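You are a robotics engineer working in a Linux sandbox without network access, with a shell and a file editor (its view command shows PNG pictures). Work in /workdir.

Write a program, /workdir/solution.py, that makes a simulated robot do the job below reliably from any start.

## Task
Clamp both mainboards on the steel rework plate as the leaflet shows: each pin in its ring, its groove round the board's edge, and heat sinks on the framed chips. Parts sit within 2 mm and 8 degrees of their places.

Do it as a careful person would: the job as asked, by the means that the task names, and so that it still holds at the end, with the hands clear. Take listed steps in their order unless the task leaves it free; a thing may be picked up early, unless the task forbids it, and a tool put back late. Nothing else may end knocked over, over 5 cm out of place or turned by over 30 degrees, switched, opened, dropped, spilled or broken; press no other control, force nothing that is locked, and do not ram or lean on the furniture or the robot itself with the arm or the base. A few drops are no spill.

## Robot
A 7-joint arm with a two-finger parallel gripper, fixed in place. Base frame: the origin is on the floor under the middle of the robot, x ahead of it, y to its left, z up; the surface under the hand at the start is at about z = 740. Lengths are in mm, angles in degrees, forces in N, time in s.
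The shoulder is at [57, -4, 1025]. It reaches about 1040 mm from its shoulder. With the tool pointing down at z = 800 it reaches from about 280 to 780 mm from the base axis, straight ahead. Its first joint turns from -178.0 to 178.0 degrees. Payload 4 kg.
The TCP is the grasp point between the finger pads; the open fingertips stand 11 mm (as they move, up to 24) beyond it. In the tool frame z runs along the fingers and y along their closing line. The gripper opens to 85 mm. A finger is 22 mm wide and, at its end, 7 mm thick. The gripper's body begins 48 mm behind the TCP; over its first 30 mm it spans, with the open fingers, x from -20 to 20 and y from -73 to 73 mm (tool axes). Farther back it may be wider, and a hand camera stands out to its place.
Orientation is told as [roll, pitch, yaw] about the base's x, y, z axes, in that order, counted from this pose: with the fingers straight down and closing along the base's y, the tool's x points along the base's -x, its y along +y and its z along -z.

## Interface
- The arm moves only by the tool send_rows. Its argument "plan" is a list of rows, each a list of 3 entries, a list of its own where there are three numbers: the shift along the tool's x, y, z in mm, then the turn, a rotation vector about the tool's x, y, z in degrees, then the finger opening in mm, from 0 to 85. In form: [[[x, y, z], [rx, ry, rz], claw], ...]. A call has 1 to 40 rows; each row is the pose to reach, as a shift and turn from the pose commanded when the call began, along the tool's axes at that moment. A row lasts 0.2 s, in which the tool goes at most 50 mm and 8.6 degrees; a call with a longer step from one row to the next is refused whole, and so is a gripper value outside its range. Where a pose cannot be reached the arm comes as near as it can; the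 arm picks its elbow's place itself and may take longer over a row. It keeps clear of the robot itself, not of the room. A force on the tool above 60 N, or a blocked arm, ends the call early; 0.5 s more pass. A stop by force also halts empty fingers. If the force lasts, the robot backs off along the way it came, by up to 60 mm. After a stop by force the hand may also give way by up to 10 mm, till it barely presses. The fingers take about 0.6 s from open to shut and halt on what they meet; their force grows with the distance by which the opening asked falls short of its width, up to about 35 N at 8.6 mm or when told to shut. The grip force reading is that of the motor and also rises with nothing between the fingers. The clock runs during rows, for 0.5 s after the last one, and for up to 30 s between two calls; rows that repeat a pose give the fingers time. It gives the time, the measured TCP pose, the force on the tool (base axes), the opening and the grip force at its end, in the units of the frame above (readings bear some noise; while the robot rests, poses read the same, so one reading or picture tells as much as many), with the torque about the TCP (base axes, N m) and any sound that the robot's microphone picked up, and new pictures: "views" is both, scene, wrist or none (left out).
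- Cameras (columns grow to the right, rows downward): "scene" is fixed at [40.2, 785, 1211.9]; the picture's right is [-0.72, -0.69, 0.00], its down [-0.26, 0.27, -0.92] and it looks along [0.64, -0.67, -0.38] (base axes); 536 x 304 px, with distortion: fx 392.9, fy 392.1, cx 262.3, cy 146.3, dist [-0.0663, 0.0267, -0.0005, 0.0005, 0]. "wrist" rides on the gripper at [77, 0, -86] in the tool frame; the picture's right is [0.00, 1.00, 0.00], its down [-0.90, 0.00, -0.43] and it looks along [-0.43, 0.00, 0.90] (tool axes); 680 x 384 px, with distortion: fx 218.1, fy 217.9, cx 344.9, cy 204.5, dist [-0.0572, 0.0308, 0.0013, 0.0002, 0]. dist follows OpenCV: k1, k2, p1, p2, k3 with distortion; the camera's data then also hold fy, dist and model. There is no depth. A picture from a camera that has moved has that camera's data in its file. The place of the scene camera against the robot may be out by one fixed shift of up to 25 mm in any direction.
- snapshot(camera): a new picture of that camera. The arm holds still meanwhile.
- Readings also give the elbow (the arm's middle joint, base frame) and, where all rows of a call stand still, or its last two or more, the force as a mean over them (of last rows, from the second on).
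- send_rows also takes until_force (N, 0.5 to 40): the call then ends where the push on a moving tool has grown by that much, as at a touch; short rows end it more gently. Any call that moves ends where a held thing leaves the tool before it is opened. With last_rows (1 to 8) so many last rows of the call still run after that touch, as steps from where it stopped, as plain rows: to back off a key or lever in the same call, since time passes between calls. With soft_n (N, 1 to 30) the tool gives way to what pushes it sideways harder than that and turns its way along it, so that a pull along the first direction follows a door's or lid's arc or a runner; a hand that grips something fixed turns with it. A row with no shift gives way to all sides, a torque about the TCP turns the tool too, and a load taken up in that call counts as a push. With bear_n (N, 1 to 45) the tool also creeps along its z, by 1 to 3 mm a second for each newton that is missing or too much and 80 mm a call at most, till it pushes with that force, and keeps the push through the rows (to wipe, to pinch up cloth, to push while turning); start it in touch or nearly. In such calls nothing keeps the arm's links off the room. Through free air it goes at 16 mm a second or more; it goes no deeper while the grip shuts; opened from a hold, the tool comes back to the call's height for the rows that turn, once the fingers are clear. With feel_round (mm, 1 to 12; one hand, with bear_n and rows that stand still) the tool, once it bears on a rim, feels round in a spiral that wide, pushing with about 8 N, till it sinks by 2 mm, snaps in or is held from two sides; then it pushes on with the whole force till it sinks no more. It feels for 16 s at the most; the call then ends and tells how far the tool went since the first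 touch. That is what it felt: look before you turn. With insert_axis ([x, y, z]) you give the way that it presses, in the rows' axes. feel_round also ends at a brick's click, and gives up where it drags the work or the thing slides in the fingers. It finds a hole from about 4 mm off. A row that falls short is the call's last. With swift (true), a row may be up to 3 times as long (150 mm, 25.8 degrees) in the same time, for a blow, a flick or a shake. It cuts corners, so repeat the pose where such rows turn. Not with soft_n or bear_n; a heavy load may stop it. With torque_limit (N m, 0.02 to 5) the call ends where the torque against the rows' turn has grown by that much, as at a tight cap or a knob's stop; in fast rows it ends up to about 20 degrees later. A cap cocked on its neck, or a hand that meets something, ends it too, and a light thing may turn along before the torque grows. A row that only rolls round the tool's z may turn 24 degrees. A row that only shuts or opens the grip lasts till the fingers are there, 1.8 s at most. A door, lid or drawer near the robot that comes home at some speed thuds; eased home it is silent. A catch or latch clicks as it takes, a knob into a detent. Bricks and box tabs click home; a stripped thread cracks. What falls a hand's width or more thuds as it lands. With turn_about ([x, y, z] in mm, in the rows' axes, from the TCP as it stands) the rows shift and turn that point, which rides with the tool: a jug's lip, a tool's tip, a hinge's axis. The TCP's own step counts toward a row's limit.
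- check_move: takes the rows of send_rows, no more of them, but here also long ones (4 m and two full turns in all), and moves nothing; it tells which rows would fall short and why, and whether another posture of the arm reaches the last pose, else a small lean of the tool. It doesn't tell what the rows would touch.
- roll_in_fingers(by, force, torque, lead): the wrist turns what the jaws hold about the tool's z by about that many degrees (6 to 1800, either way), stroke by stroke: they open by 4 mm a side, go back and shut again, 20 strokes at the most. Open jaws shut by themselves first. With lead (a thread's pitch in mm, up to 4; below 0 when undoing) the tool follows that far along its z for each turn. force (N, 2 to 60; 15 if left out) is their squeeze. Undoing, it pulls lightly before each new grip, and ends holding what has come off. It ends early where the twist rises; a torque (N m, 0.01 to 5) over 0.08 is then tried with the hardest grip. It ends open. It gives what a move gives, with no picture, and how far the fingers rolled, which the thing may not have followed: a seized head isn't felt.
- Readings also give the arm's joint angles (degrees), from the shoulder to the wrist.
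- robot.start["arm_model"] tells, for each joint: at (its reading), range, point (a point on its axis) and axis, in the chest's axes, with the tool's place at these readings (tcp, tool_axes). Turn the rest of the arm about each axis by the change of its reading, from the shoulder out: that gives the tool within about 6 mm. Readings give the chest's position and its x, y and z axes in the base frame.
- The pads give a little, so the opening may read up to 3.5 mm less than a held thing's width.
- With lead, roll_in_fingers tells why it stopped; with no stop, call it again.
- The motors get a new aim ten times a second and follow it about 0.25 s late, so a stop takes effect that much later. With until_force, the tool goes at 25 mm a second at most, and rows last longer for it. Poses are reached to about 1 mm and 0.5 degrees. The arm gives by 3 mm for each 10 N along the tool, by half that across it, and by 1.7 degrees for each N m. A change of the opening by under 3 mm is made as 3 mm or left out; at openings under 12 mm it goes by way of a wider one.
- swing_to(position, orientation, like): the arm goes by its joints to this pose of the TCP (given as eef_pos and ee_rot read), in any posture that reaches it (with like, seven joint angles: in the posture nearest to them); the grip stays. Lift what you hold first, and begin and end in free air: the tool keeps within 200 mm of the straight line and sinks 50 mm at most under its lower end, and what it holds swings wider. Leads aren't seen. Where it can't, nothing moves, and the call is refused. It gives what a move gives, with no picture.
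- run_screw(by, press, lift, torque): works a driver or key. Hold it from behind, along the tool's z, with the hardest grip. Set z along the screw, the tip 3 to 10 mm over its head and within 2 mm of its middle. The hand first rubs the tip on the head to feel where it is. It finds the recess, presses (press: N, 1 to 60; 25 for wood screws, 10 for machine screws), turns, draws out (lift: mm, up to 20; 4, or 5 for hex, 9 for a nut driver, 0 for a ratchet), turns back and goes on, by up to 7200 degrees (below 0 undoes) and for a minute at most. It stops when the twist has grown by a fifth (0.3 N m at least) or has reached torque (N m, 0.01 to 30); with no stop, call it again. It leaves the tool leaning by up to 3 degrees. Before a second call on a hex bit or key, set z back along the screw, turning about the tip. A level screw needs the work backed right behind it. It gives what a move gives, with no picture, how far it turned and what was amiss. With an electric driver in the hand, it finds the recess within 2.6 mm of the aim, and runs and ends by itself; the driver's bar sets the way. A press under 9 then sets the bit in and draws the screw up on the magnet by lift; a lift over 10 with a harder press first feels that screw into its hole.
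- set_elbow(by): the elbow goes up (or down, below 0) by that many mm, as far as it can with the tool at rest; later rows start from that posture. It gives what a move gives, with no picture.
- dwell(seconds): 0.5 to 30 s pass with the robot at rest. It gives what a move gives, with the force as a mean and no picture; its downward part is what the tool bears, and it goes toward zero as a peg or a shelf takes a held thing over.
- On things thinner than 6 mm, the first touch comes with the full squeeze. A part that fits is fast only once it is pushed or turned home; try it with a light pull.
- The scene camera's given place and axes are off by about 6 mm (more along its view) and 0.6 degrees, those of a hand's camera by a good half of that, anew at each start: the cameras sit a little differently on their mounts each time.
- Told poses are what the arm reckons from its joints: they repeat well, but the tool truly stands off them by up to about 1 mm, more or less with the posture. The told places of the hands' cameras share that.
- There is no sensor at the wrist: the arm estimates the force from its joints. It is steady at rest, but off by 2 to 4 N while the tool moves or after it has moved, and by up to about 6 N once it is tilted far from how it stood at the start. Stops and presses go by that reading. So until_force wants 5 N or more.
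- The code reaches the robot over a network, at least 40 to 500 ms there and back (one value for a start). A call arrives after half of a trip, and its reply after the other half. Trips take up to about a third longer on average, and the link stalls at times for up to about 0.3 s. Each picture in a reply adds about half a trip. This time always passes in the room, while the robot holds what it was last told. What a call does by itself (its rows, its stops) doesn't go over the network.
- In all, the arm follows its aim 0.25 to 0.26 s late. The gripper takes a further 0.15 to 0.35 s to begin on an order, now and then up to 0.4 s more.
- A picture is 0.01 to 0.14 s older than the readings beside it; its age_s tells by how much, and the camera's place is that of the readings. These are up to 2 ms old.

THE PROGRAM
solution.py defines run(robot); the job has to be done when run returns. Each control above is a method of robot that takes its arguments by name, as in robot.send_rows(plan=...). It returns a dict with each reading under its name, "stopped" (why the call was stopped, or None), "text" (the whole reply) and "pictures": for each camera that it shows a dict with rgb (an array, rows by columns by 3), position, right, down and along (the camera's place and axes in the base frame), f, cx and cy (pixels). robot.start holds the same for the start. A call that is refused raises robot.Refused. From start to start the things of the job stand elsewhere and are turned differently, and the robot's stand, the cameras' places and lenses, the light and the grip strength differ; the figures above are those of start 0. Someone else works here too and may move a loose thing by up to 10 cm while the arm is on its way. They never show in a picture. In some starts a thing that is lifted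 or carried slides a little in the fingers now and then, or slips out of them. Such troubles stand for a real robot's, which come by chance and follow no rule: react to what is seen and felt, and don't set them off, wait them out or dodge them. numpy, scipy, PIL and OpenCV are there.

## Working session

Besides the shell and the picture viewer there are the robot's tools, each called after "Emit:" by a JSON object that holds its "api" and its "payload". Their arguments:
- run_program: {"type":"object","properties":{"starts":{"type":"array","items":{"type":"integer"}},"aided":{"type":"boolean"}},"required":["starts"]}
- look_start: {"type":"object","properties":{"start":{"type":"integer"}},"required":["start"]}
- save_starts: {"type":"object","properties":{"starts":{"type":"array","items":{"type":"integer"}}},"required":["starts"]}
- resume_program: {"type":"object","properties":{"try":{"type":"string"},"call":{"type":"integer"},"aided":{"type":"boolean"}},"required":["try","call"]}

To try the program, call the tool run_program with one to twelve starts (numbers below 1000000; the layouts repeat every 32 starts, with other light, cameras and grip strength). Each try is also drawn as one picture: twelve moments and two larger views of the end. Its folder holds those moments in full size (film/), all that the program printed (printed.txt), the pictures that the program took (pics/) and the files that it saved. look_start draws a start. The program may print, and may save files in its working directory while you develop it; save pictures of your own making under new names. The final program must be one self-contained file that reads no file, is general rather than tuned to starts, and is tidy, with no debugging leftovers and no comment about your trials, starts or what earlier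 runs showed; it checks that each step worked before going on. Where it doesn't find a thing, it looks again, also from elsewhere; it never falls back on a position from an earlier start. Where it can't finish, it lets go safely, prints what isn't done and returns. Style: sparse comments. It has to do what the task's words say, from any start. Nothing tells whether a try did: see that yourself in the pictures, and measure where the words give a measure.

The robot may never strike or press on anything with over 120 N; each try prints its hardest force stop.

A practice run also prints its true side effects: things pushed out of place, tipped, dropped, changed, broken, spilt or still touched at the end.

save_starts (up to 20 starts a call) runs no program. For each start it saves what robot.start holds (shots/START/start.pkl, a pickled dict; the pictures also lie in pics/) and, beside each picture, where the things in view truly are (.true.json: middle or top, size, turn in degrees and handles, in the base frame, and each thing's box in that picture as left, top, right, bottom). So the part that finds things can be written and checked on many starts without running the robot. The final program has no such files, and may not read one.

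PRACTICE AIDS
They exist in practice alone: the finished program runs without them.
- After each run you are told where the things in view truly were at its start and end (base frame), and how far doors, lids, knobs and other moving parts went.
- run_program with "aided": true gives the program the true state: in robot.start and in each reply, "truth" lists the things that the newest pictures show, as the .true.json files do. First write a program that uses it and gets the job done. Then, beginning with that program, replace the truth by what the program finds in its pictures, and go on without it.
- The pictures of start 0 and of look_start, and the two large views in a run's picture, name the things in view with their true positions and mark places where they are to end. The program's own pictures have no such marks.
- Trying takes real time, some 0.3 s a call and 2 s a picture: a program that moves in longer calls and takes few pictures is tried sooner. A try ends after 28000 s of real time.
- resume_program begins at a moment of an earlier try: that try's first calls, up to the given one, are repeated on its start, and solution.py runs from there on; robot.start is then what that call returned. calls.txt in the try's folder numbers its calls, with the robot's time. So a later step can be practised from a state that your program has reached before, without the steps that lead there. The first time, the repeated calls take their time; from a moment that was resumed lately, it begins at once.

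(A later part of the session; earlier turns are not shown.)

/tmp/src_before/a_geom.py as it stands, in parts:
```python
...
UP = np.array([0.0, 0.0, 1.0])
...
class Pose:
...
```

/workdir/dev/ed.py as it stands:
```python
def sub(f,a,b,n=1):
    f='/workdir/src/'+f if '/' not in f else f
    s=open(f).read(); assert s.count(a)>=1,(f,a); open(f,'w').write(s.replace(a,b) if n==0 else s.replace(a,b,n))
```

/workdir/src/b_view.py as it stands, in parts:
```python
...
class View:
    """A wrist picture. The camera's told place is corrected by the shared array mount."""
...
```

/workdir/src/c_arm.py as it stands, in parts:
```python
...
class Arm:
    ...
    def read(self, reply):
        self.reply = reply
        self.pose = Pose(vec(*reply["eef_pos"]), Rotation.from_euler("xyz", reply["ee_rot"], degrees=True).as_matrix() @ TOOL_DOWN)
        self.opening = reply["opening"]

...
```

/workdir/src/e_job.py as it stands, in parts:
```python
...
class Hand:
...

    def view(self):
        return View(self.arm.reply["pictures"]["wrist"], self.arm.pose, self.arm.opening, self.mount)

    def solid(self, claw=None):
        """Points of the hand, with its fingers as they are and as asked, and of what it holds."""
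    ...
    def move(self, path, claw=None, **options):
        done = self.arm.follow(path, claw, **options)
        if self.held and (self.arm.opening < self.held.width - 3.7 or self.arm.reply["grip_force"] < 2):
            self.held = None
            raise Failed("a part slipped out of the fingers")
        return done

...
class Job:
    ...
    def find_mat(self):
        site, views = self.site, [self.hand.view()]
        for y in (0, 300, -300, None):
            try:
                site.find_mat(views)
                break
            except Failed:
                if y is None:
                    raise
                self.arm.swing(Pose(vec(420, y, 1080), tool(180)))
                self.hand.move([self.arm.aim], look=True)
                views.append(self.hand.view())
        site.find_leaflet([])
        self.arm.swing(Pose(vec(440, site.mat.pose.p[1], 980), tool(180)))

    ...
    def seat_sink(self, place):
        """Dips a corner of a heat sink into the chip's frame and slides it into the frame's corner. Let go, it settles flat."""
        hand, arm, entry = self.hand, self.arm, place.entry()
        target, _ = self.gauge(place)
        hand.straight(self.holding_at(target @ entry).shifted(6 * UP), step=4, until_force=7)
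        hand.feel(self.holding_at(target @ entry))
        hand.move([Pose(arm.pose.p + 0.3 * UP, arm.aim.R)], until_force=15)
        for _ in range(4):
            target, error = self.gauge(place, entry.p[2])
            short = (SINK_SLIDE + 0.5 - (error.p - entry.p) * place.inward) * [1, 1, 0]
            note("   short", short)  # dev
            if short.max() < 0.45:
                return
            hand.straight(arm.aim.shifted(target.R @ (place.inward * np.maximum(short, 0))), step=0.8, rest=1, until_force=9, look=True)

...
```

```bash
cd /workdir && cat src/b_x_site.py src/c_arm.py src/d_plan.py
```

```text
class Chart:
    """The table top at height z as seen from above, blended from several views."""
    CELL = 1.5

    def __init__(self, views, z):
        xs, ys = np.arange(250, 960, self.CELL), np.arange(-750, 750, self.CELL)
        self.points = lattice(xs, ys, [z]).reshape(len(xs), len(ys), 3)
        total, weights = 0, 1e-12
        for view in views:
            rgb, seen = view.colours(self.points)
            sight = view.camera.p - self.points
            weight = (seen * (sight[..., 2] / np.linalg.norm(sight, axis=2)) ** 12)[..., None]
            total, weights = total + rgb * weight, weights + weight
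        self.rgb = (total / weights).astype(np.float32)

    def blobs(self, mask, least, most=np.inf):
        """Masks of the patches with an area in that range, the largest first."""
        _, labels, stats, _ = cv2.connectedComponentsWithStats(mask)
        areas = stats[1:, cv2.CC_STAT_AREA] * self.CELL ** 2
        return [labels == i + 1 for i in np.argsort(-areas) if least < areas[i] < most]

    def rectangle(self, blob):
        """Pose and size of the rectangle round a patch, with its x along the longer side."""
        middle, size, angle = cv2.minAreaRect(self.points[blob][:, :2].astype(np.float32))
        return Pose(vec(*middle, self.points[0, 0, 2]), rz(angle + 90 * (size[0] < size[1]))), vec(max(size), min(size))


@dataclass
class Box:
    pose: Pose
    half: np.ndarray
    round: bool = False
    bevel: float = 0.0

    def gap(self, points):
        q = abs(self.pose.local(points))
        if self.round:
            q[..., 0], q[..., 1] = np.hypot(q[..., 0], q[..., 1]), 0
        q -= self.half - self.bevel
        return np.linalg.norm(np.maximum(q, 0), axis=-1) + np.minimum(q.max(-1), 0) - self.bevel

    def covers(self, points, grown=0.0):
        return (abs(self.pose.local(points)[..., :2]) < self.half[:2] + grown).all(-1)


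class Site:
    """What is known of the work place. Placed things are kept in the plate's frame."""

    def __init__(self):
        self.level = 752.0  # top of the plate, until it is felt
        self.mat = self.leaflet = self.plate = None
        self.loose, self.placed, self.stands = [], {}, []

    @property
    def table(self):
        return self.level - 12

    @property
    def travel_level(self):
        return self.level + 26

    def things(self):
        return self.loose + [Thing(place.kind, self.plate @ pose, True) for place, pose in self.placed.items()]

    def target(self, place):
        """Where a thing is to go, in the plate's frame. A heat sink goes by its board."""
        if place.kind.family == "sink":
            return self.placed[place.board] @ place.board.pose.inverse() @ place.pose
        return place.pose

    def nearly_placed(self, thing):
        return thing.sure and any(place.kind is thing.kind and np.linalg.norm(self.plate(place.pose.p) - thing.pose.p) < 6 for place in PLACES)

    def tops(self):
        """The mat, the plate with its pads, and the boards' stands."""
        pads = [Box(self.plate.shifted(self.plate.R @ board.pose.p * [1, 1, 0]), vec(14, 24, 4)) for board in BOARDS]
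        return [self.mat, Box(self.plate.shifted(-3 * UP), PLATE_SIZE / 2), *pads, *self.stands]

    def floors(self, point):
        """The heights on which a thing near that point may rest."""
        boards = [Box(t.pose.shifted(-UP), t.kind.size / 2) for t in self.things() if t.kind.family == "board"]
        near = vec(*point[:2], self.level) + lattice([-3, 3], [-3, 3], [0])
        heights = [np.where(box.covers(near), box.pose.p[2] + box.half[2], self.table) for box in self.tops() + boards]
        return set(np.max(heights, axis=0))

    def obstacles(self, but=None):
        def bounds(thing):
            if thing.sure:
                return Box(thing.pose, thing.kind.size / 2, thing.kind.round, 3 * thing.kind.round)
            return Box(thing.pose, vec(42, 42, 6) if thing.kind.family == "board" else vec(12, 12, 9), True)

        return [self.leaflet] + [bounds(thing) for thing in self.things() if thing is not but]

    def marks(self, doubted=()):
        """The lines of the plate and of what is on it, less those that are covered or in doubt."""
        lines = PLATE
        for place in filter(self.placed.get, PLACES):
            pose, kind = self.placed[place], place.kind
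            covered = Box(pose, kind.size / 2 + [0, 0, 50], kind.round).gap(lines.points) < (2 if kind.family == "sink" else 3.5)
            lines = Lines.join([lines.only(~covered)] + [kind.top.moved(pose)] * (place not in doubted))
        return lines

    def small_things(self, but=None):
        return [thing for thing in self.things() if thing.sure and thing.kind.family != "board" and thing is not but]

    def find_mat(self, views):
        chart = Chart(views, self.level - 6)
        blobs = chart.blobs(closed(opened(teal(chart.rgb), 1), 3), 8000)
        if not blobs:
            raise Failed("the mat is not in sight")
        pose, size = chart.rectangle(np.any(blobs, axis=0))
        self.mat = Box(Pose(pose.p - 3 * UP, rz(wrap(pose.yaw + 90, 180))), vec(*size[::-1], 6) / 2)

    def find_leaflet(self, views):
        """The leaflet's foot is a long bright step behind the mat. Where it doesn't show, all behind the mat is kept clear."""
        depth, along = self.mat.half[0] + np.arange(8, 80), np.arange(-450, 450, 3.0)
        best, foot, half = 0, self.mat.pose.nudged([depth[0], 0, -3, 0, 0, 0]), 450
        for angle in np.arange(-4, 4.1, 0.25) if views else ():
            frame = self.mat.pose.turned(rz(angle)).at_height(self.table)
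            shots = [view.colours(frame(lattice(depth, along, [0])).reshape(len(depth), -1, 3)) for view in views]
            grey = sum(rgb.min(-1) * seen for rgb, seen in shots) / (sum(seen for _, seen in shots) + 1e-6) + 10
            step = np.log(grey[4:] / grey[:-4])
            totals = np.clip(step, -0.1, 0.25).sum(1)
            bright = np.flatnonzero(median_filter(step[totals.argmax()], 7) > 0.08)
            span = along[max(np.split(bright, np.flatnonzero(np.diff(bright) > 10) + 1), key=len)]
            if totals.max() > best and len(span) > 110:
                best, half = totals.max(), max(np.ptp(span) / 2, 212) + 5
                foot = frame.nudged([depth[totals.argmax() + 2], (span[0] + span[-1]) / 2, 0, 0, 0, 0])
        self.leaflet = Box(foot.turned(spin([0, 30, 0])).nudged([150, 0, 100, 0, 0, 0]), vec(150, half, 215))
        note("leaflet", self.mat.pose.local(foot.p), foot.yaw, half, "mat", self.mat.pose.p, self.mat.pose.yaw, self.mat.half)  # dev

    def work_area(self, chart):
        return self.mat.covers(chart.points, 170) & (self.leaflet.gap(chart.points * [1, 1, 0] + self.table * UP) > 1)

    def find_plate(self, views):
        chart = Chart(views, self.level)
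        rgb = cv2.blur(chart.rgb, (3, 3))
        plain = abs(rgb[..., 0] - rgb[..., 1]) < 0.25 * rgb[..., 1]
        steel = plain & self.mat.covers(chart.points, 60) & self.work_area(chart) & (rgb.max(-1) < 85)
        steel |= ~teal(rgb) & self.mat.covers(chart.points, -8)
        found = []
        for blob in chart.blobs(opened(closed(steel, 2), 30), 18000, 40000):
            pose = chart.rectangle(blob)[0]
            view = max(views, key=lambda v: v.sees(v.project(pose(PLATE.points))).mean() / np.linalg.norm(v.camera.p - pose.p))
            found += [self.marks().search([view], pose.turned(rz(flip)), 9, 1, np.arange(-4, 4.1)) for flip in (0, 180)]
        note("plate", [(x.p, round(x.yaw, 1), round(s, 2)) for x, s in found])  # dev
        pose, score = max(found, key=lambda x: x[1], default=(None, 0))
        if score < 0.12:
            raise Failed("the plate is not in sight")
        self.plate = pose

    def sight_plate(self, view):
        """The plate's pose as this view alone has it, before the camera is calibrated; None if too few rings show."""
        found = [(ring.points.mean(0), *ring.search([view], self.plate, 11, 0.8)) for ring in RINGS]
        found = [(point, view.project(pose(point))) for point, pose, score in found if score > 0.45]
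        if len(found) < 5:
            return None
        points, pixels = map(np.array, zip(*found))
        x = least_squares(lambda x: np.r_[np.ravel(view.project(self.plate.nudged(x)(points)) - pixels), 0.1 * x[:3], x[3:]], np.zeros(6), loss="soft_l1").x
        pose, share = Lines.join(RINGS).fit([view], self.plate.nudged(x), [2, 2, 2, 1, 1, 1])
        return pose if share > 0.6 else None

    def calibrate(self, views):
        """Finds how the camera sits on its mount, so that views from all round agree on the plate."""
        mount, plate = views[0].mount, self.plate.at_height(self.level)
        sights = [(view, pose.inverse() @ view.camera) for view in views if (pose := self.sight_plate(view))]
        if len(sights) < 4:
            raise Failed("too few of the plate's rings are in sight")

        def misses(x):
            poses = [plate.nudged(x[:6] * [1, 1, 0, 1, 1, 1]).inverse() @ view.told.nudged(x[6:]) @ camera.inverse() for view, camera in sights]
            return np.r_[np.ravel([np.r_[pose.p / 0.2, rotvec(pose.R) / 0.06] for pose in poses]), x[2:5] / 0.15, x[6:9] / 5, x[9:] / 0.5]

        x = least_squares(misses, np.r_[np.zeros(6), mount]).x
        mount[:], self.plate = x[6:], plate.nudged(x[:6]).levelled()
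        note("calibrate", len(sights), mount, self.plate.p, self.plate.yaw, x[3:5], "rms", np.sqrt((misses(x)[:-9].reshape(-1, 6) ** 2).mean(0)) * np.repeat([0.2, 0.06], 3))  # dev

    def track_plate(self, views, held=(), doubted=()):
        """Follows small moves of the plate; gives its pose as these views have it."""
        views, marks = [view.without(held) for view in views], self.marks(doubted)
        fits = []
        for reach, step, turns in ((4.2, 0.6, (-1, 0, 1)), (16, 0.8, np.arange(-7, 7.1))):
            fits.append(marks.fit(views, marks.search(views, self.plate, reach, step, turns)[0], [2, 2, 0.7, 0.12, 0.12, 1]))
            if fits[0][1] > 0.5:
                break
        pose, share = fits[-1] if fits[-1][1] > fits[0][1] + 0.15 else fits[0]
        note("   plate moved", self.plate.local(pose.p), rotvec(self.plate.R.T @ pose.R), "share", np.array([x[1] for x in fits]))  # dev
        if share < 0.3:
            raise Failed("the plate is not where it was")
        self.plate = pose.levelled().at_height(self.level)
        return pose

    def find_loose(self, views):
        chart = Chart(views, self.level + 3)
        area = self.work_area(chart)
        self.loose = self.find_boards(chart, area) + self.find_parts(chart, area)

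    def find_boards(self, chart, area):
        """Boards are broad patches of fine grain."""
        green = chart.rgb[..., 1]
        grain = cv2.blur(abs(cv2.GaussianBlur(green, (0, 0), 0.6) - cv2.GaussianBlur(green, (0, 0), 1.5)), (3, 3))
        grain = np.where(area & ~teal(chart.rgb), np.minimum(grain - np.median(grain[teal(chart.rgb)]), 2.5), -1)
        for board in self.placed.keys() & BOARDS:
            grain[Box(self.plate @ board.pose, board.kind.size / 2).covers(chart.points, 4)] = -1
        grain = cv2.filter2D(grain, -1, disc(14) / disc(14).sum())
        _, g, b = np.moveaxis(cv2.blur(chart.rgb, (21, 21)), -1, 0)
        found = []
        for kind in (board.kind for board in BOARDS if board not in self.placed):
            score = grain * ((g > 1.13 * b) == (kind.colour == "green"))
            blobs = chart.blobs((score > max(0.88 * score.max(), 1)).astype(np.uint8), 0)
            found += [Thing(kind, Pose(chart.points[blob].mean(0), np.eye(3))) for blob in blobs[:2]]
            note("   boards", kind.colour, [(chart.points[x].mean(0), score[x].max().round(2)) for x in chart.blobs((score > 1).astype(np.uint8), 0)])  # dev
        return found

    def find_parts(self, chart, area):
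        """Pins and heat sinks are small patches of strong colour."""
        rgb = cv2.blur(chart.rgb, (3, 3))
        hue, saturation, value = np.moveaxis(cv2.cvtColor(rgb, cv2.COLOR_RGB2HSV), -1, 0)
        gaudy = area & (saturation > 0.22) & (saturation * value > 36) & ((hue < 70) | (hue > 207))
        for place in self.placed.keys() - BOARDS:
            gaudy &= np.linalg.norm((chart.points - self.plate(self.placed[place].p))[..., :2], axis=-1) > 14
        found = []
        for blob in chart.blobs(opened(gaudy, 2), 50, 900):
            tint, point = np.median(wrap(hue[blob])), chart.points[blob].mean(0)
            if tint < 11:
                kind = PINS["blue" if tint < -80 else "red"]
            elif tint > 39 and np.median(saturation[blob]) > 0.42:
                kind = PINS["yellow"]
            else:
                kind = LARGE if blob.sum() * chart.CELL ** 2 > 215 else SMALL
            found.append(Thing(kind, Pose(vec(*point[:2], max(self.floors(point)) + 8), np.eye(3))))
            note("   blob", kind.colour, kind.size[0], point[:2].round(), round(tint), blob.sum() * 2.25, "%.2f" % np.median(saturation[blob]))  # dev
        return found


@cache
def hand_points(opening):
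    """Points on the outside of the hand, in the tool frame."""
    tip, half = tip_length(opening), opening / 2
    finger = np.vstack([
        lattice(np.linspace(-9, 9, 5), [half, half + 3.5, half + 7], [tip]),
        lattice([-11, 11], [half, half + 7], tip - vec(2, 8, 14, 20, 28, 37)),
        lattice([-7, 0, 7], [half + 12], tip - vec(5, 10, 20, 30)),
        lattice([-14, 0, 14], [half + 8, half + 24], [tip - 38]),
        lattice([-20, 0, 20], [10, 30, 50 + half / 2], [-35, -48, -78])])
    round_ = np.radians(np.arange(0, 360, 30))
    wrist = np.vstack([np.c_[46 * np.cos(round_), 46 * np.sin(round_), np.full(12, z)] for z in (-80, -130, -200, -310)])
    camera = np.vstack([lattice([x], np.linspace(-26, 26, 5), [z]) for x, z in ((58, -92), (79, -82), (100, -73), (110, -100))])
    return np.vstack([finger, finger * [1, -1, 1], wrist, camera])


class Arm:
    """Moves the tool along checked paths and keeps the commanded pose."""

    def __init__(self, robot):
        self.robot = robot
        model = robot.start["arm_model"]
        joints = np.array(model["point"]) + robot.start["chest position"]
        tcp = np.array(model["tcp"]) + robot.start["chest position"]
        self.shoulder = vec(*joints[0, :2], joints[1, 2])
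        self.upper, self.fore, self.hand = np.linalg.norm(np.diff([joints[1], joints[3], joints[5], tcp], axis=0), axis=1)
        self.read(robot.start)
        self.aim, self.claw = self.pose, 85.0

    def read(self, reply):
        self.reply = reply
        self.pose = Pose(vec(*reply["eef_pos"]), Rotation.from_euler("xyz", reply["ee_rot"], degrees=True).as_matrix() @ TOOL_DOWN)
        self.opening = reply["opening"]

    def joints(self, pose):
        """Joint angles with the elbow straight up, or None where they lack a margin to their limits."""
        w = pose.p - self.hand * pose.R[:, 2] - self.shoulder
        d = np.linalg.norm(w)
        bend = np.degrees(np.arccos(np.clip((d * d - self.upper ** 2 - self.fore ** 2) / (2 * self.upper * self.fore), -1, 1)))
        if not 19 < bend < 138:
            return None
        lift = np.degrees(np.arccos(w[2] / d) - np.arcsin(self.fore * np.sin(np.radians(bend)) / d))
        M = (rz(heading(w)) @ spin([0, lift + bend, 0])).T @ pose.R
        q = vec(heading(w), lift, 0, bend, -heading(M[:, 2]), angle_between(M[:, 2], UP), wrap(heading(M[2]), 360))
        return q if abs(q[4]) < 130 and 14 < q[5] < 110 and abs(q[6]) < 158 else None

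    @staticmethod
    def line(a, b, long_way=False, step=45.0):
        """Poses from a (left out) to b, with lean and yaw changing evenly."""
        leans = [align(-UP, x.R[:, 2]) for x in (a, b)]
        yaws = [heading((lean.T @ x.R @ TOOL_DOWN)[:, 0]) for lean, x in zip(leans, (a, b))]
        la, lb = map(rotvec, leans)
        turn = wrap(yaws[1] - yaws[0])
        if long_way:
            turn -= np.copysign(360, turn)
        n = int(np.ceil(max(np.linalg.norm(b.p - a.p) / step, (abs(turn) + np.linalg.norm(lb - la)) / 7.8, 1e-6)))
        return [Pose(a.p + t * (b.p - a.p), spin(la + t * (lb - la)) @ rz(yaws[0] + t * turn) @ TOOL_DOWN)
                for t in np.arange(1, n + 1) / n]

    def route(self, a, b, free):
        """A path from a to b that the joints can follow and on which free(pose) holds."""
        def via(x, rise, pull):
            out = x.p[:2] - self.shoulder[:2]
            inner = vec(*(self.shoulder[:2] + out * (1 - pull + pull * 500 / np.linalg.norm(out))), x.p[2] + rise)
            return Pose(inner, x.R)

        def upright(x):
            return Pose(x.p, align(x.R[:, 2], -UP) @ x.R)

        detours = [([a], [b])]
        for rise, pull in ((15, 0.3), (30, 0.6), (40, 1.0)):
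            detours.append(([a, via(a, rise, pull)], [via(b, rise, pull), b]))
        va, vb = via(a, 50, 1.0), via(b, 50, 1.0)
        detours.append(([a, va, upright(va)], [upright(vb), vb, b]))
        for (head, tail), long_way in itertools.product(detours, (False, True)):
            stops = head + tail
            path = [x for i in range(len(stops) - 1) for x in self.line(stops[i], stops[i + 1], long_way and i == len(head) - 1)]
            q = [self.joints(x) for x in path]
            if any(x is None for x in q[1:]):
                continue
            q = [x for x in [self.joints(a)] + q if x is not None]
            if np.abs(np.diff(q, axis=0)).max(initial=0) < 40 and all(free(x) for x in path[:-1]):
                return path
        return None

    def follow(self, path, claw=None, look=False, **options):
        """Runs along the poses; returns False if a force ended the move early."""
        self.claw = self.claw if claw is None else float(np.clip(claw, 0, 85))
        while path:
            start, rows = self.aim, []
            for x in path[:40]:
                rel = start.inverse() @ x
                if np.linalg.norm(rotvec(rel.R)) > 165:
                    break
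                rows.append([rel.p.tolist(), rotvec(rel.R).tolist(), self.claw])
            last, part, path = path[len(rows) - 1], path[:len(rows)], path[len(rows):]
            self.read(self.robot.send_rows(plan=rows, views="wrist" if look and not path else "none", **options))
            if self.reply["stopped"] or np.linalg.norm(self.pose.p - last.p) > 6:
                passed = [x for a, b in zip([start] + part, part) for x in [a] + self.line(a, b, step=0.2)]
                nearest = min(passed, key=lambda x: np.linalg.norm(x.p - self.pose.p))
                on_path = np.linalg.norm(nearest.p - self.pose.p) < 1.5 and turn_between(nearest.R, self.pose.R) < 1
                self.aim = nearest if on_path else self.pose
                return False
            self.aim = last
        if "until_force" not in options:
            lag = self.aim.inverse() @ self.pose
            self.aim = self.aim.nudged(0.25 * np.r_[lag.p, rotvec(lag.R)])
        return True

    def swing(self, goal):
        euler = Rotation.from_matrix(goal.R @ TOOL_DOWN).as_euler("xyz", degrees=True)
        self.read(self.robot.swing_to(position=goal.p.tolist(), orientation=euler.tolist(), like=self.joints(goal).tolist()))
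        self.aim = goal if np.linalg.norm(self.pose.p - goal.p) < 4 else self.pose



@dataclass(eq=False)
class Grip:
    """The tool's pose in a thing's frame, and the width between the pads."""
    tool: Pose
    width: int

    @staticmethod
    def of(kind, R, reach, shift=0.0):
        """The grip whose fingertips pass the thing's middle by reach."""
        width = round(np.ptp(kind.hull() @ R[:, 1]))
        return Grip(Pose(R @ [shift, 0, reach - tip_length(width)], R), width)


@dataclass
class Plan:
    """From one pose of a thing to another, with the fingers' spare width at both."""
    grip: Grip
    start: Pose
    start_spare: int
    end: Pose
    end_spare: int


# By family: the sides to grip from with their costs, the tool's leans, the fingertips' reaches, and their shifts.
GRIPS = {"board": ({90: 0, 270: 0, 0: 5, 180: 5}, range(-20, 21, 4), (4.6, 3.7, 2.7, 1.9, 1.0), (0,)),
         "pin": ({0: 0, 180: 0, 90: 8, 270: 8}, range(-20, 21, 5), (-0.5, -2, -3.5), (0,)),
         "sink": ({0: 0, 180: 0, 90: 25, 270: 25}, (0,), (-0.5, -1.5, -2.3), (0, -3, 3))}
WANTED_GAP = {"board": 0.8, "pin": 0.8, "sink": 1.5}
SYMMETRY = {"board": 360, "pin": 15, "sink": 180}


class Planner:
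    """Chooses grips and viewpoints that the arm can reach without touching anything."""

    def __init__(self, arm, site):
        self.arm, self.site = arm, site

    def bearing(self, point):
        return heading(point - self.arm.shoulder)

    def hover(self, hand, solid):
        """The hand drawn up between its fingers until the solid (in the tool frame) is at travel level."""
        out = unit(UP - hand.R[2, 1] * hand.R[:, 1])
        return hand.shifted(out * max(self.site.travel_level + 2 - hand(solid)[:, 2].min(), 0) / out[2])

    def free(self, hand, solid):
        points = hand(solid)
        margin = np.clip(-0.08 * solid[:, 2], 0, None)
        return points[:, 2].min() > self.site.travel_level - 3 and (self.site.leaflet.gap(points) - margin).min() > 2

    def reachable(self, hand):
        return all(self.arm.joints(hand.shifted(rise * UP)) is not None for rise in (0, 40))

    def effort(self, hand, before):
        """The wrist's turn from before to hand, and more where it ends near its stop."""
        a, b = (wrap(x.yaw - self.bearing(x.p)) for x in (hand, before))
        return abs(a - b) + 3 * max(abs(a) - 120, 0)

    def room(self, hand, width, boxes, spares):
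        """The most spare width that the fingers may have, and their gaps to the boxes and to the floor."""
        def gap(opening, solids):
            local = hand_points(opening)
            points, margin = hand(local), np.clip(-0.08 * local[:, 2], 0, None)
            return min((x - margin).min() for x in [points[:, 2] - self.site.table] * (solids is tops) + [s.gap(points) for s in solids])

        tops = self.site.tops()
        boxes = [box for box in boxes if box is self.site.leaflet or box.gap(hand.p) < 170]
        shut, floor = gap(width, boxes), gap(width, tops)
        for spare in spares:
            wide, wide_floor = gap(width + spare, boxes), gap(width + spare, tops)
            if wide > min(shut - 0.1, 1.5) and wide_floor > min(floor - 0.1, 1.5):
                break
        return spare, min(shut, wide), min(floor, wide_floor)

    def take(self, thing, pose, grip, boxes, margin):
        """The fingers' spare width for taking the thing with that grip, or None where it can't be done."""
        hand = pose @ grip.tool
        if not self.reachable(hand):
            return None
        spare, gap, floor = self.room(hand, grip.width, boxes, (12, 8, 5, 3))
        flat = thing.kind.family == "board" and margin < 1
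        return spare if gap > margin and floor > (-1 if flat else 0.8) else None

    def direct(self, thing, place):
        """A plan that takes the thing straight to its place, or None."""
        kind, boxes, end = thing.kind, self.site.obstacles(thing), self.site.plate @ self.site.target(place)
        if kind.family == "sink":
            end = end @ place.entry()
        (sides, leans, reaches, shifts), options = GRIPS[kind.family], []
        for side, lean, reach, shift in itertools.product(sides, leans, reaches, shifts):
            grip = Grip.of(kind, rz(side) @ spin([0, lean, 0]) @ TOOL_DOWN, reach, shift)
            hand = end @ grip.tool
            if self.reachable(hand):
                spare, gap, floor = self.room(hand, grip.width, boxes, (8, 5, 3, 2))
                outside = np.linalg.norm((hand(CAMERA) - self.site.plate.p)[:2])
                cost = sides[side] + 0.6 * abs(lean) + 2 * (reaches[0] - reach) + 0.5 * abs(shift) + 0.05 * outside
                if floor > 1 and gap > -2:
                    options.append((cost + 15 * max(WANTED_GAP[kind.family] - gap, 0), gap, grip, spare))
        best_gap = max((x[1] for x in options), default=0)
        starts = [thing.pose.turned(rz(a)) for a in range(0, 360, SYMMETRY[kind.family])]
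        ways = [(cost + 0.02 * (self.effort(start @ grip.tool, self.arm.aim) + self.effort(end @ grip.tool, start @ grip.tool)),
                 start, grip, spare) for cost, gap, grip, spare in options if gap > min(best_gap - 0.8, 0.3) for start in starts]
        ways.sort(key=lambda x: x[0])
        for margin in (1.5, 0.5, min(best_gap - 1, 0)) if self.site.nearly_placed(thing) else (1.5, 0.5):
            for _, start, grip, end_spare in ways:
                if spare := self.take(thing, start, grip, boxes, margin):
                    return Plan(grip, start, spare, end, end_spare)
        return None

    def free_spots(self, thing):
        """Clear spots on the mat in easy reach, the nearest first."""
        site = self.site
        x, y = site.mat.half[:2] - 35
        spots = site.mat.pose(lattice(np.arange(-x, x, 15), np.arange(-y, y, 15), [3]))
        room = np.min([box.gap(spots) for box in site.obstacles(thing) + site.tops()[1:]], axis=0)
        out = np.linalg.norm((spots - self.arm.shoulder)[:, :2], axis=1)
        cost = 12 * np.maximum(60 - room, 0) + 3 * np.maximum(abs(out - 500) - 70, 0) + 0.3 * np.linalg.norm(spots - thing.pose.p, axis=1)
        return [spots[i] for i in np.argsort(cost)[:30:6] if room[i] > 22]

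    def restage(self, thing):
        """A plan that sets a small part on a clear spot, turned as far toward upright as one move allows, or None."""
        kind, boxes, spots = thing.kind, self.site.obstacles(thing), self.free_spots(thing)
        on_end = kind.round and abs(thing.pose.R[2, 2]) > 0.7
        sides = [rz(a) for a in range(0, 360, 30 if on_end else 90)] + [spin([a, 0, 0]) for a in (90, -90)]
        ways = []
        for side, lean in itertools.product(sides, range(-180, 180, 5)):
            R = side @ spin([0, lean, 0]) @ TOOL_DOWN
            slant = angle_between(thing.pose.R @ R[:, 2], -UP)
            if slant > 52:
                continue
            grips = [(3 * abs(shift) - 4 * reach, Grip.of(kind, R, reach, shift)) for reach in (4, 2.5, 1, -0.5, -2) for shift in (0, -6, 6)]
            for tilt in range(-50, 51, 5):
                attitude = spin([0, tilt, 0]) @ TOOL_DOWN @ R.T
                rest = kind.at_rest(attitude)
                if (fall := turn_between(attitude, rest)) < 27:
                    cost = 2 * angle_between(rest[:, 2], UP) + 1.2 * fall + 0.25 * (slant + abs(tilt))
                    ways += [(cost + extra, grip, attitude) for extra, grip in grips]
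        ways.sort(key=lambda x: x[0])
        take = cache(lambda grip, margin: self.take(thing, thing.pose, grip, boxes, margin))
        for margin, (_, grip, attitude) in itertools.product((1.5, 0.2, -1), ways):
            if take(grip, margin) and (end := self.set_down(kind, grip, attitude, spots, boxes, thing.pose @ grip.tool)):
                return Plan(grip, thing.pose, take(grip, margin), end, 10)
        return None

    def set_down(self, kind, grip, attitude, spots, boxes, before):
        """A pose of that attitude on one of the spots in which the hand can let go of the thing, or None."""
        for spot in spots:
            ends = [Pose(spot + kind.depth(attitude) * UP, rz(yaw) @ attitude) for yaw in range(0, 360, 20)]
            ends = [end for end in ends if self.reachable(end @ grip.tool)]
            for end in sorted(ends, key=lambda x: self.effort(x @ grip.tool, before) + abs(self.arm.joints(x @ grip.tool)[4]))[:5]:
                _, gap, floor = self.room(end @ grip.tool, grip.width, boxes, (10,))
                if floor < 1.2:
                    break
                if gap > 6:
                    return end
        return None

    def viewpoints(self, point, slant, earlier, solid):
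        """Poses from which the camera sees the point closely, at about that slant and unlike the earlier views, the best first."""
        bearing, found = self.bearing(point), []
        seen = [unit(point - view.camera.p) for view in earlier]
        angles = [(8, 0), (38, 0)] + [(ahead, side) for ahead in (2, 18) for side in (-46, -33, 33, 46)]
        yaws = [self.arm.aim.yaw - 180] + [bearing + a for a in range(45, 316, 30)]
        for yaw, tilt in itertools.product(yaws, (0, 10, 20, 30)):
            R = tool(yaw, tilt, bearing)
            height = self.site.travel_level + 2 - ((solid - CAMERA) @ R[2]).min() - point[2]
            for ahead, side in angles:
                sight = unit(R @ [-np.tan(np.radians(ahead)), np.tan(np.radians(side)), 1])
                if sight[2] < -0.5:
                    hand = Pose(point + sight * height / sight[2] - R @ CAMERA, R)
                    novelty = min([angle_between(sight, x) for x in seen] + [62])
                    travel = 0.08 * self.effort(hand, self.arm.aim) + 0.02 * np.linalg.norm(hand.p - self.arm.aim.p)
                    found.append((travel + 0.4 * tilt + 0.1 * ahead + 1.2 * abs(angle_between(sight, -UP) - slant) - novelty, hand))
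        return [hand for _, hand in sorted(found, key=lambda x: x[0])]
```

```bash
cd /workdir && cat dev/devhead.py dev/build.py dev/mkres.py dev/show.sh dev/lib.py dev/ed.py; ls runs
```

```text
import pickle, time
np.set_printoptions(precision=2, suppress=True, linewidth=200)
STATE = {"call": 0, "clock": 0.0}


def note(*a):
    print("[%d %.0f]" % (STATE["call"], STATE["clock"]), *a)


class Logged:
    def __init__(self, robot):
        self.r, self.start, self.Refused, self.log, self.job = robot, robot.start, robot.Refused, [], None

    def __getattr__(self, name):
        def call(**k):
            STATE["call"] += 1
            d = getattr(self.r, name)(**k)
            STATE["clock"] = d.get("clock", 0)
            e = {a: b for a, b in d.items() if a != "pictures"}
            e.update(call=STATE["call"], name=name, opts={a: b for a, b in k.items() if a != "plan"}, pic=bool(d.get("pictures")))
            if self.job:
                h, s = self.job.hand, self.job.site
                aim = self.job.arm.aim
                if "plan" in k:
                    aim = aim.nudged(np.r_[k["plan"][-1][0], k["plan"][-1][1]])
                    e["claw"], e["rows"] = k["plan"][-1][2], len(k["plan"])
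                e.update(aim=(aim.p, aim.R), mount=h.mount.copy(), level=s.level, plate=s.plate and (s.plate.p, s.plate.R),
                         held=h.held and (h.held.kind.colour, h.held.kind.size[0], h.held.offset.p, h.held.offset.R),
                         placed={PLACES.index(x): (p.p, p.R) for x, p in s.placed.items()})
            self.log.append(e)
            if d.get("stopped") and ("until_force" not in k or "force on the tool" not in d["stopped"]):
                note("STOP", d["stopped"])
            if d.get("sound"):
                note("SOUND", d["sound"])
            return d
        return call

    def save(self, last=False):
        pickle.dump(self.log, open("log.pkl", "wb"))
        if last:
            note("END")
            print(" " * 3000)
import glob,sys
src=''.join(open(f).read() for f in sorted(glob.glob('/workdir/src/*.py')))
if sys.argv[1:]==['final']:
    src=''.join(l for l in src.splitlines(True) if not l.rstrip().endswith('# dev'))
else:
    src+=open('/workdir/dev/devhead.py').read()
    for f in sys.argv[1:]: src+='\n\n'+open(f).read()
compile(src,'solution.py','exec')
open('/workdir/solution.py','w').write(src); print(len(src.splitlines()),'lines')
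"""usage: mkres.py RUN CALL [extra files] -> builds a solution that goes on from that call with the logged state"""
import sys,pickle,subprocess
run,call=sys.argv[1],int(sys.argv[2])
L=pickle.load(open(f'/workdir/runs/{run}/log.pkl','rb'))
e=[x for x in L if x['call']==call+1][0]; p=[x for x in L if x['call']==call][0]
state={k:e[k] for k in ('mount','level','plate','placed')}; state['claw']=p.get('claw',85); state['aim']=p['aim']
open('/tmp/res.py','w').write(f'''
def _begin(self):
    e = pickle.loads({pickle.dumps(state)!r})
    STATE["call"] = {call}
    site = self.site
    self.hand.mount[:] = e["mount"]
    self.arm.claw = e["claw"]
    site.level, site.plate = e["level"], Pose(*e["plate"])
    site.placed = {{PLACES[i]: Pose(*x) for i, x in e["placed"].items()}}
    site.mat = Box(Pose(site.plate.p - 9 * UP, np.eye(3)), vec(130, 300, 3))
    site.leaflet = Box(Pose(vec(1200, 0, 800), np.eye(3)), vec(10, 10, 10))
    views = self.survey()
    site.find_mat(views); site.find_leaflet(views); site.track_plate(views); site.find_loose(views)
Job.begin = _begin
''')
subprocess.run(['python3','/workdir/dev/build.py','/tmp/res.py']+sys.argv[3:])
#!/bin/bash
# usage: show.sh run [regex to drop]
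grep -v "blob\|boards g\|leaflet\|^ *$" /workdir/runs/$1/printed.txt | grep -v "${2:-zzzz}" | sed 's/ of the customer board/ C/; s/ of the donor board/ D/; s/  */ /g; s/np.float64//g' | cut -c1-150
import glob,pickle,time,sys,json
for _f in sorted(glob.glob('/workdir/src/*.py')): exec(compile(open(_f).read(),_f,'exec'))
def note(*a):
    if VERB: print(*a)
VERB=True
np.set_printoptions(precision=2,suppress=True,linewidth=200)
def hand_of(d): return Pose(vec(*d["eef_pos"]), Rotation.from_euler("xyz", d["ee_rot"], degrees=True).as_matrix() @ TOOL_DOWN)
def load(run,mount=None):
    L=pickle.load(open(f'/workdir/runs/{run}/log.pkl','rb')); mount=np.zeros(6) if mount is None else mount
    return [(t,View(d['pictures']['wrist'],hand_of(d),d['opening'],mount),d) for t,d in L if 'wrist' in d.get('pictures',{}) and 'eef_pos' in d]
def mont(ims,cols,out='/tmp/a.png'):
    ims=[np.clip(i,0,255).astype(np.uint8) for i in ims]; ims=[np.dstack([i]*3) if i.ndim==2 else i for i in ims]
    h=max(i.shape[0] for i in ims); w=max(i.shape[1] for i in ims)
    ims=[cv2.copyMakeBorder(np.ascontiguousarray(i),0,h-i.shape[0],0,w-i.shape[1],0) for i in ims]
    while len(ims)%cols: ims.append(ims[0]*0)
    cv2.imwrite(out,np.vstack([np.hstack(ims[i:i+cols]) for i in range(0,len(ims),cols)])[...,::-1])
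def crop(v,P,half=30,sc=4,pts=(),txt=''):
    u=np.round(v.project(np.array(P,float))).astype(int); u=np.clip(u,0,[679,383])
    im=cv2.copyMakeBorder(v.rgb,half,half,half,half,0)[u[1]:u[1]+2*half,u[0]:u[0]+2*half]
    im=cv2.resize(im,None,fx=sc,fy=sc,interpolation=cv2.INTER_CUBIC)
    for k,Q in enumerate(pts):
        for q in (v.project(Q) if Q.shape[-1]==3 else Q).reshape(-1,2):
            cv2.circle(im,tuple(np.round(((q-u+half+.5)*sc-.5)*16).astype(int)),14,[(255,0,255),(0,255,0),(255,255,0)][k%3],-1,16,4)
    cv2.putText(im,txt,(2,12),0,.42,(255,255,0),1,16)
    return im
from PIL import Image
def logof(run):
    L=pickle.load(open(f'/workdir/runs/{run}/log.pkl','rb'))
    F=sorted(glob.glob(f'/workdir/runs/{run}/pics/*_wrist.png'),key=lambda f:int(f.split('/')[-1].split('_')[0]))
    P=[e for e in L if e['pic']]
    for e,f in zip(P[::-1],F[::-1]): e['file']=f[:-4]
    return L
def viewof(run,e,mount=None):
    f=e['file']
    j=json.load(open(f+'.json')); j['rgb']=np.array(Image.open(f+'.png').convert('RGB'))
    return View(j,hand_of(e),e['opening'],e['mount'].copy() if mount is None else mount)
def calls(run,a,b):
    for e in logof(run):
        if a<=e['call']<=b and 'eef_pos' in e:
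            h=hand_of(e); aim=Pose(*e['aim'])
            near=[(t['name'][:8],t['centre'],t['yaw'],t['tilt']) for t in e.get('truth',[]) if np.hypot(*(np.array(t['centre'][:2])-h.p[:2]))<14]
            print(e['call'],e['clock'],'r',e.get('rows'),'c',e.get('claw'),h.p,'yaw%.0f'%wrap(h.yaw-180),'lag',h.p-aim.p,rotvec(h.R@aim.R.T).round(1),'F',e['force'],e['opening'],e['grip_force'],(e['stopped'] or '')[:18],near if e['pic'] else '')
def sub(f,a,b,n=1):
    f='/workdir/src/'+f if '/' not in f else f
    s=open(f).read(); assert s.count(a)>=1,(f,a); open(f,'w').write(s.replace(a,b) if n==0 else s.replace(a,b,n))
002_start1
004_start0
005_start16
006_start16
007_start16
008_start10
008_start20
008_start27
008_start28
008_start29
008_start4
009_start16
010_start16
011_start16
012_start16
013_start16
014_start16
015_start16
016_start27
016_start4
017_start27
018_start27
019_start27
020_start27
021_start27
022_start27
```

```bash
cd /workdir && python3 dev/mkres.py 016_start27 198
```

```text
1664 lines
```

Emit:
{"api": "resume_program", "payload": {"try": "016_start27", "call": 198, "aided": true}}

```text
start 27: the program crashed; ended at 433 s after 16 calls; force stops 0; side effects: bh sink0 is still touched; picture: runs/023_start27/film.png
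truly, at the start (base frame, mm): customer mainboard middle [665.0, 285.0, 756.0], turned -90.0 degrees; donor mainboard middle [665.0, 380.0, 756.0], turned -90.0 degrees; steel rework plate middle [575.0, 115.0, 753.0], turned -90.0 degrees; red clamp pin middle [715.0, 47.0, 754.0], turned 3.0 degrees; red clamp pin middle [687.0, 95.0, 754.0], turned -136.0 degrees; blue clamp pin middle [429.0, 86.0, 748.0], turned 28.0 degrees; blue clamp pin middle [717.0, -162.0, 754.0], turned 99.0 degrees; yellow clamp pin middle [658.0, -140.0, 754.0], turned -81.0 degrees; red clamp pin middle [482.0, 39.0, 754.0], turned -171.0 degrees; red clamp pin middle [643.0, -20.0, 754.0], turned 111.0 degrees; blue clamp pin middle [698.0, 169.0, 754.0], turned -179.0 degrees; blue clamp pin middle [532.0, -220.0, 754.0], turned 29.0 degrees; large heat sink middle [579.0, 303.0, 751.0], turned -52.0 degrees; small heat sink middle [479.0, 102.0, 751.0], turned 10.0 degrees; large heat sink middle [716.0, 461.0, 749.0], turned -84.0 degrees; small heat sink middle [407.0, 161.0, 745.0], turned 31.0 degrees
truly, at the end (base frame, mm): customer mainboard middle [575.0, 171.0, 758.0], turned -90.0 degrees; donor mainboard middle [575.0, 60.0, 758.0], turned -90.0 degrees; steel rework plate middle [575.0, 115.0, 753.0], turned -90.0 degrees; red clamp pin middle [536.0, 65.0, 760.0], turned 4.0 degrees; red clamp pin middle [614.0, 177.0, 760.0], turned -75.0 degrees; blue clamp pin middle [560.0, 143.0, 760.0], turned 28.0 degrees; blue clamp pin middle [582.0, 32.0, 760.0], turned -157.0 degrees; yellow clamp pin middle [591.0, 144.0, 760.0], turned -65.0 degrees; red clamp pin middle [535.0, 167.0, 760.0], turned -172.0 degrees; red clamp pin middle [615.0, 54.0, 760.0],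 turned 111.0 degrees; blue clamp pin middle [577.0, 199.0, 760.0], turned -179.0 degrees; blue clamp pin middle [575.0, 88.0, 760.0], turned 60.0 degrees; large heat sink middle [591.0, 178.0, 766.0], turned -89.0 degrees; small heat sink middle [479.0, 102.0, 751.0], turned 10.0 degrees; large heat sink middle [716.0, 461.0, 749.0], turned -86.0 degrees; small heat sink middle [407.0, 161.0, 745.0], turned 31.0 degrees
[202 406] leaflet [171.4  -23.25  -3.  ] -0.25 217 mat [590.5  116.25 742.87] 0.0 [148.5  338.25   3.  ]
[202 406]    plate moved [-1.27  0.21 -0.35] [0.09 0.19 0.04] share [0.64]
[202 406]    blob copper 16.0 [580. 304.] 25 238.5 0.62
[202 406]    blob copper 16.0 [718. 458.] 25 234.0 0.61
[202 406]    blob copper 11.0 [411. 165.] 24 130.5 0.49
[202 406]    blob copper 11.0 [480. 102.] 33 76.5 0.42
[202 406] == large heat sink of the customer board copper 16.0 [579.69 303.59 753.87] False
[205 413]    upright yellow [582.94 301.97 754.04] dz 0.16 share 0.18 coloured 0.63
[205 413]    recognise copper 16.0 [580.13 302.92 751.37] up [-0. -0.  1.] miss 0.20/0.21 margin 3.76 views 3
[205 413] == large heat sink of the customer board copper 16.0 [580.13 302.92 751.37] True
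[205 413]    plan [ 0.    0.   24.82] yaw -52 12 5
[206 418]    in sight 0.69
[208 422]    gripped 15.9 26.0 [ 0.   -0.46 -0.  ]
[210 426]    plate moved [ 0.88 -0.18  0.08] [0.07 0.1  0.01] share [0.93]
[210 426]    held share 1.00
[210 426]    gauge in hand [-1.1 -0.  -0. ] error [-2.34 -2.77 24.84] [9.8  9.75 0.  ]
[213 432]    feel -0.81 -0.91 [-1.9, -0.3, 4.1]
Traceback (most recent call last):
  File "solution.py", line 1593, in run
    job.work()
    ~~~~~~~~^^
  File "solution.py", line 1572, in work
    self.advance(place)
    ~~~~~~~~~~~~^^^^^^^
  File "solution.py", line 1521, in advance
    {"board": self.seat_board, "pin": self.seat_pin, "sink": self.seat_sink}[place.kind.family](place)
    ~~~~~~~~~~~~~~~~~~~~~~~~~~~~~~~~~~~~~~~~~~~~~~~~~~~~~~~~~~~~~~~~~~~~~~~~~~~~~~~~~~~~~~~~~~~^^^^^^^
  File "solution.py", line 1434, in seat_sink
    target, error = self.gauge(place, entry.p[2])
                    ~~~~~~~~~~^^^^^^^^^^^^^^^^^^^
  File "solution.py", line 1377, in gauge
    view, held = self.hand.view(), self.hand.held
                 ~~~~~~~~~~~~~~^^
  File "solution.py", line 1145, in view
    return View(self.arm.reply["pictures"]["wrist"], self.arm.pose, self.arm.opening, self.mount)
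                ~~~~~~~~~~~~~~~~~~~~~~~~~~^^^^^^^^^
KeyError: 'wrist'
```

```bash
cd /workdir && python3 - <<'E'
exec(open('dev/ed.py').read())
sub('e_job.py','''    def view(self):
        return View(''','''    def view(self):
        if "wrist" not in (self.arm.reply.get("pictures") or ()):
            self.move([self.arm.aim], until_force=15, look=True)
        return View(''')
sub('e_job.py','''hand.move([Pose(arm.pose.p + 0.3 * UP, arm.aim.R)], until_force=15)''','''hand.move([Pose(arm.pose.p + 0.3 * UP, arm.aim.R)], until_force=15, look=True)''')
sub('e_job.py','''                self.hand.move([self.arm.aim], look=True)
''','')
E
python3 dev/mkres.py 016_start27 198
```

```text
1665 lines
```

Emit:
{"api": "resume_program", "payload": {"try": "016_start27", "call": 198, "aided": true}}

```text
start 27: the program ran to its end; ended at 587 s after 96 calls; force stops 0; side effects: none; picture: runs/024_start27/film.png
truly, at the start (base frame, mm): customer mainboard middle [665.0, 285.0, 756.0], turned -90.0 degrees; donor mainboard middle [665.0, 380.0, 756.0], turned -90.0 degrees; steel rework plate middle [575.0, 115.0, 753.0], turned -90.0 degrees; red clamp pin middle [715.0, 47.0, 754.0], turned 3.0 degrees; red clamp pin middle [687.0, 95.0, 754.0], turned -136.0 degrees; blue clamp pin middle [429.0, 86.0, 748.0], turned 28.0 degrees; blue clamp pin middle [717.0, -162.0, 754.0], turned 99.0 degrees; yellow clamp pin middle [658.0, -140.0, 754.0], turned -81.0 degrees; red clamp pin middle [482.0, 39.0, 754.0], turned -171.0 degrees; red clamp pin middle [643.0, -20.0, 754.0], turned 111.0 degrees; blue clamp pin middle [698.0, 169.0, 754.0], turned -179.0 degrees; blue clamp pin middle [532.0, -220.0, 754.0], turned 29.0 degrees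; large heat sink middle [579.0, 303.0, 751.0], turned -52.0 degrees; small heat sink middle [479.0, 102.0, 751.0], turned 10.0 degrees; large heat sink middle [716.0, 461.0, 749.0], turned -84.0 degrees; small heat sink middle [407.0, 161.0, 745.0], turned 31.0 degrees
truly, at the end (base frame, mm): customer mainboard middle [576.0, 172.0, 758.0], turned -90.0 degrees; donor mainboard middle [576.0, 60.0, 758.0], turned -89.0 degrees; steel rework plate middle [576.0, 116.0, 753.0], turned -90.0 degrees; red clamp pin middle [536.0, 65.0, 760.0], turned 4.0 degrees; red clamp pin middle [615.0, 178.0, 760.0], turned -76.0 degrees; blue clamp pin middle [560.0, 143.0, 760.0], turned 28.0 degrees; blue clamp pin middle [582.0, 32.0, 760.0], turned -157.0 degrees; yellow clamp pin middle [591.0, 144.0, 760.0], turned -65.0 degrees; red clamp pin middle [536.0, 167.0, 760.0], turned -172.0 degrees; red clamp pin middle [616.0, 54.0, 760.0], turned 111.0 degrees; blue clamp pin middle [577.0, 199.0, 760.0], turned -179.0 degrees; blue clamp pin middle [576.0, 88.0, 760.0], turned 60.0 degrees; large heat sink middle [590.0, 178.0, 763.0], turned -90.0 degrees; small heat sink middle [556.0, 164.0, 763.0], turned -91.0 degrees; large heat sink middle [560.0, 55.0, 763.0], turned -89.0 degrees; small heat sink middle [597.0, 52.0, 763.0], turned 90.0 degrees
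```

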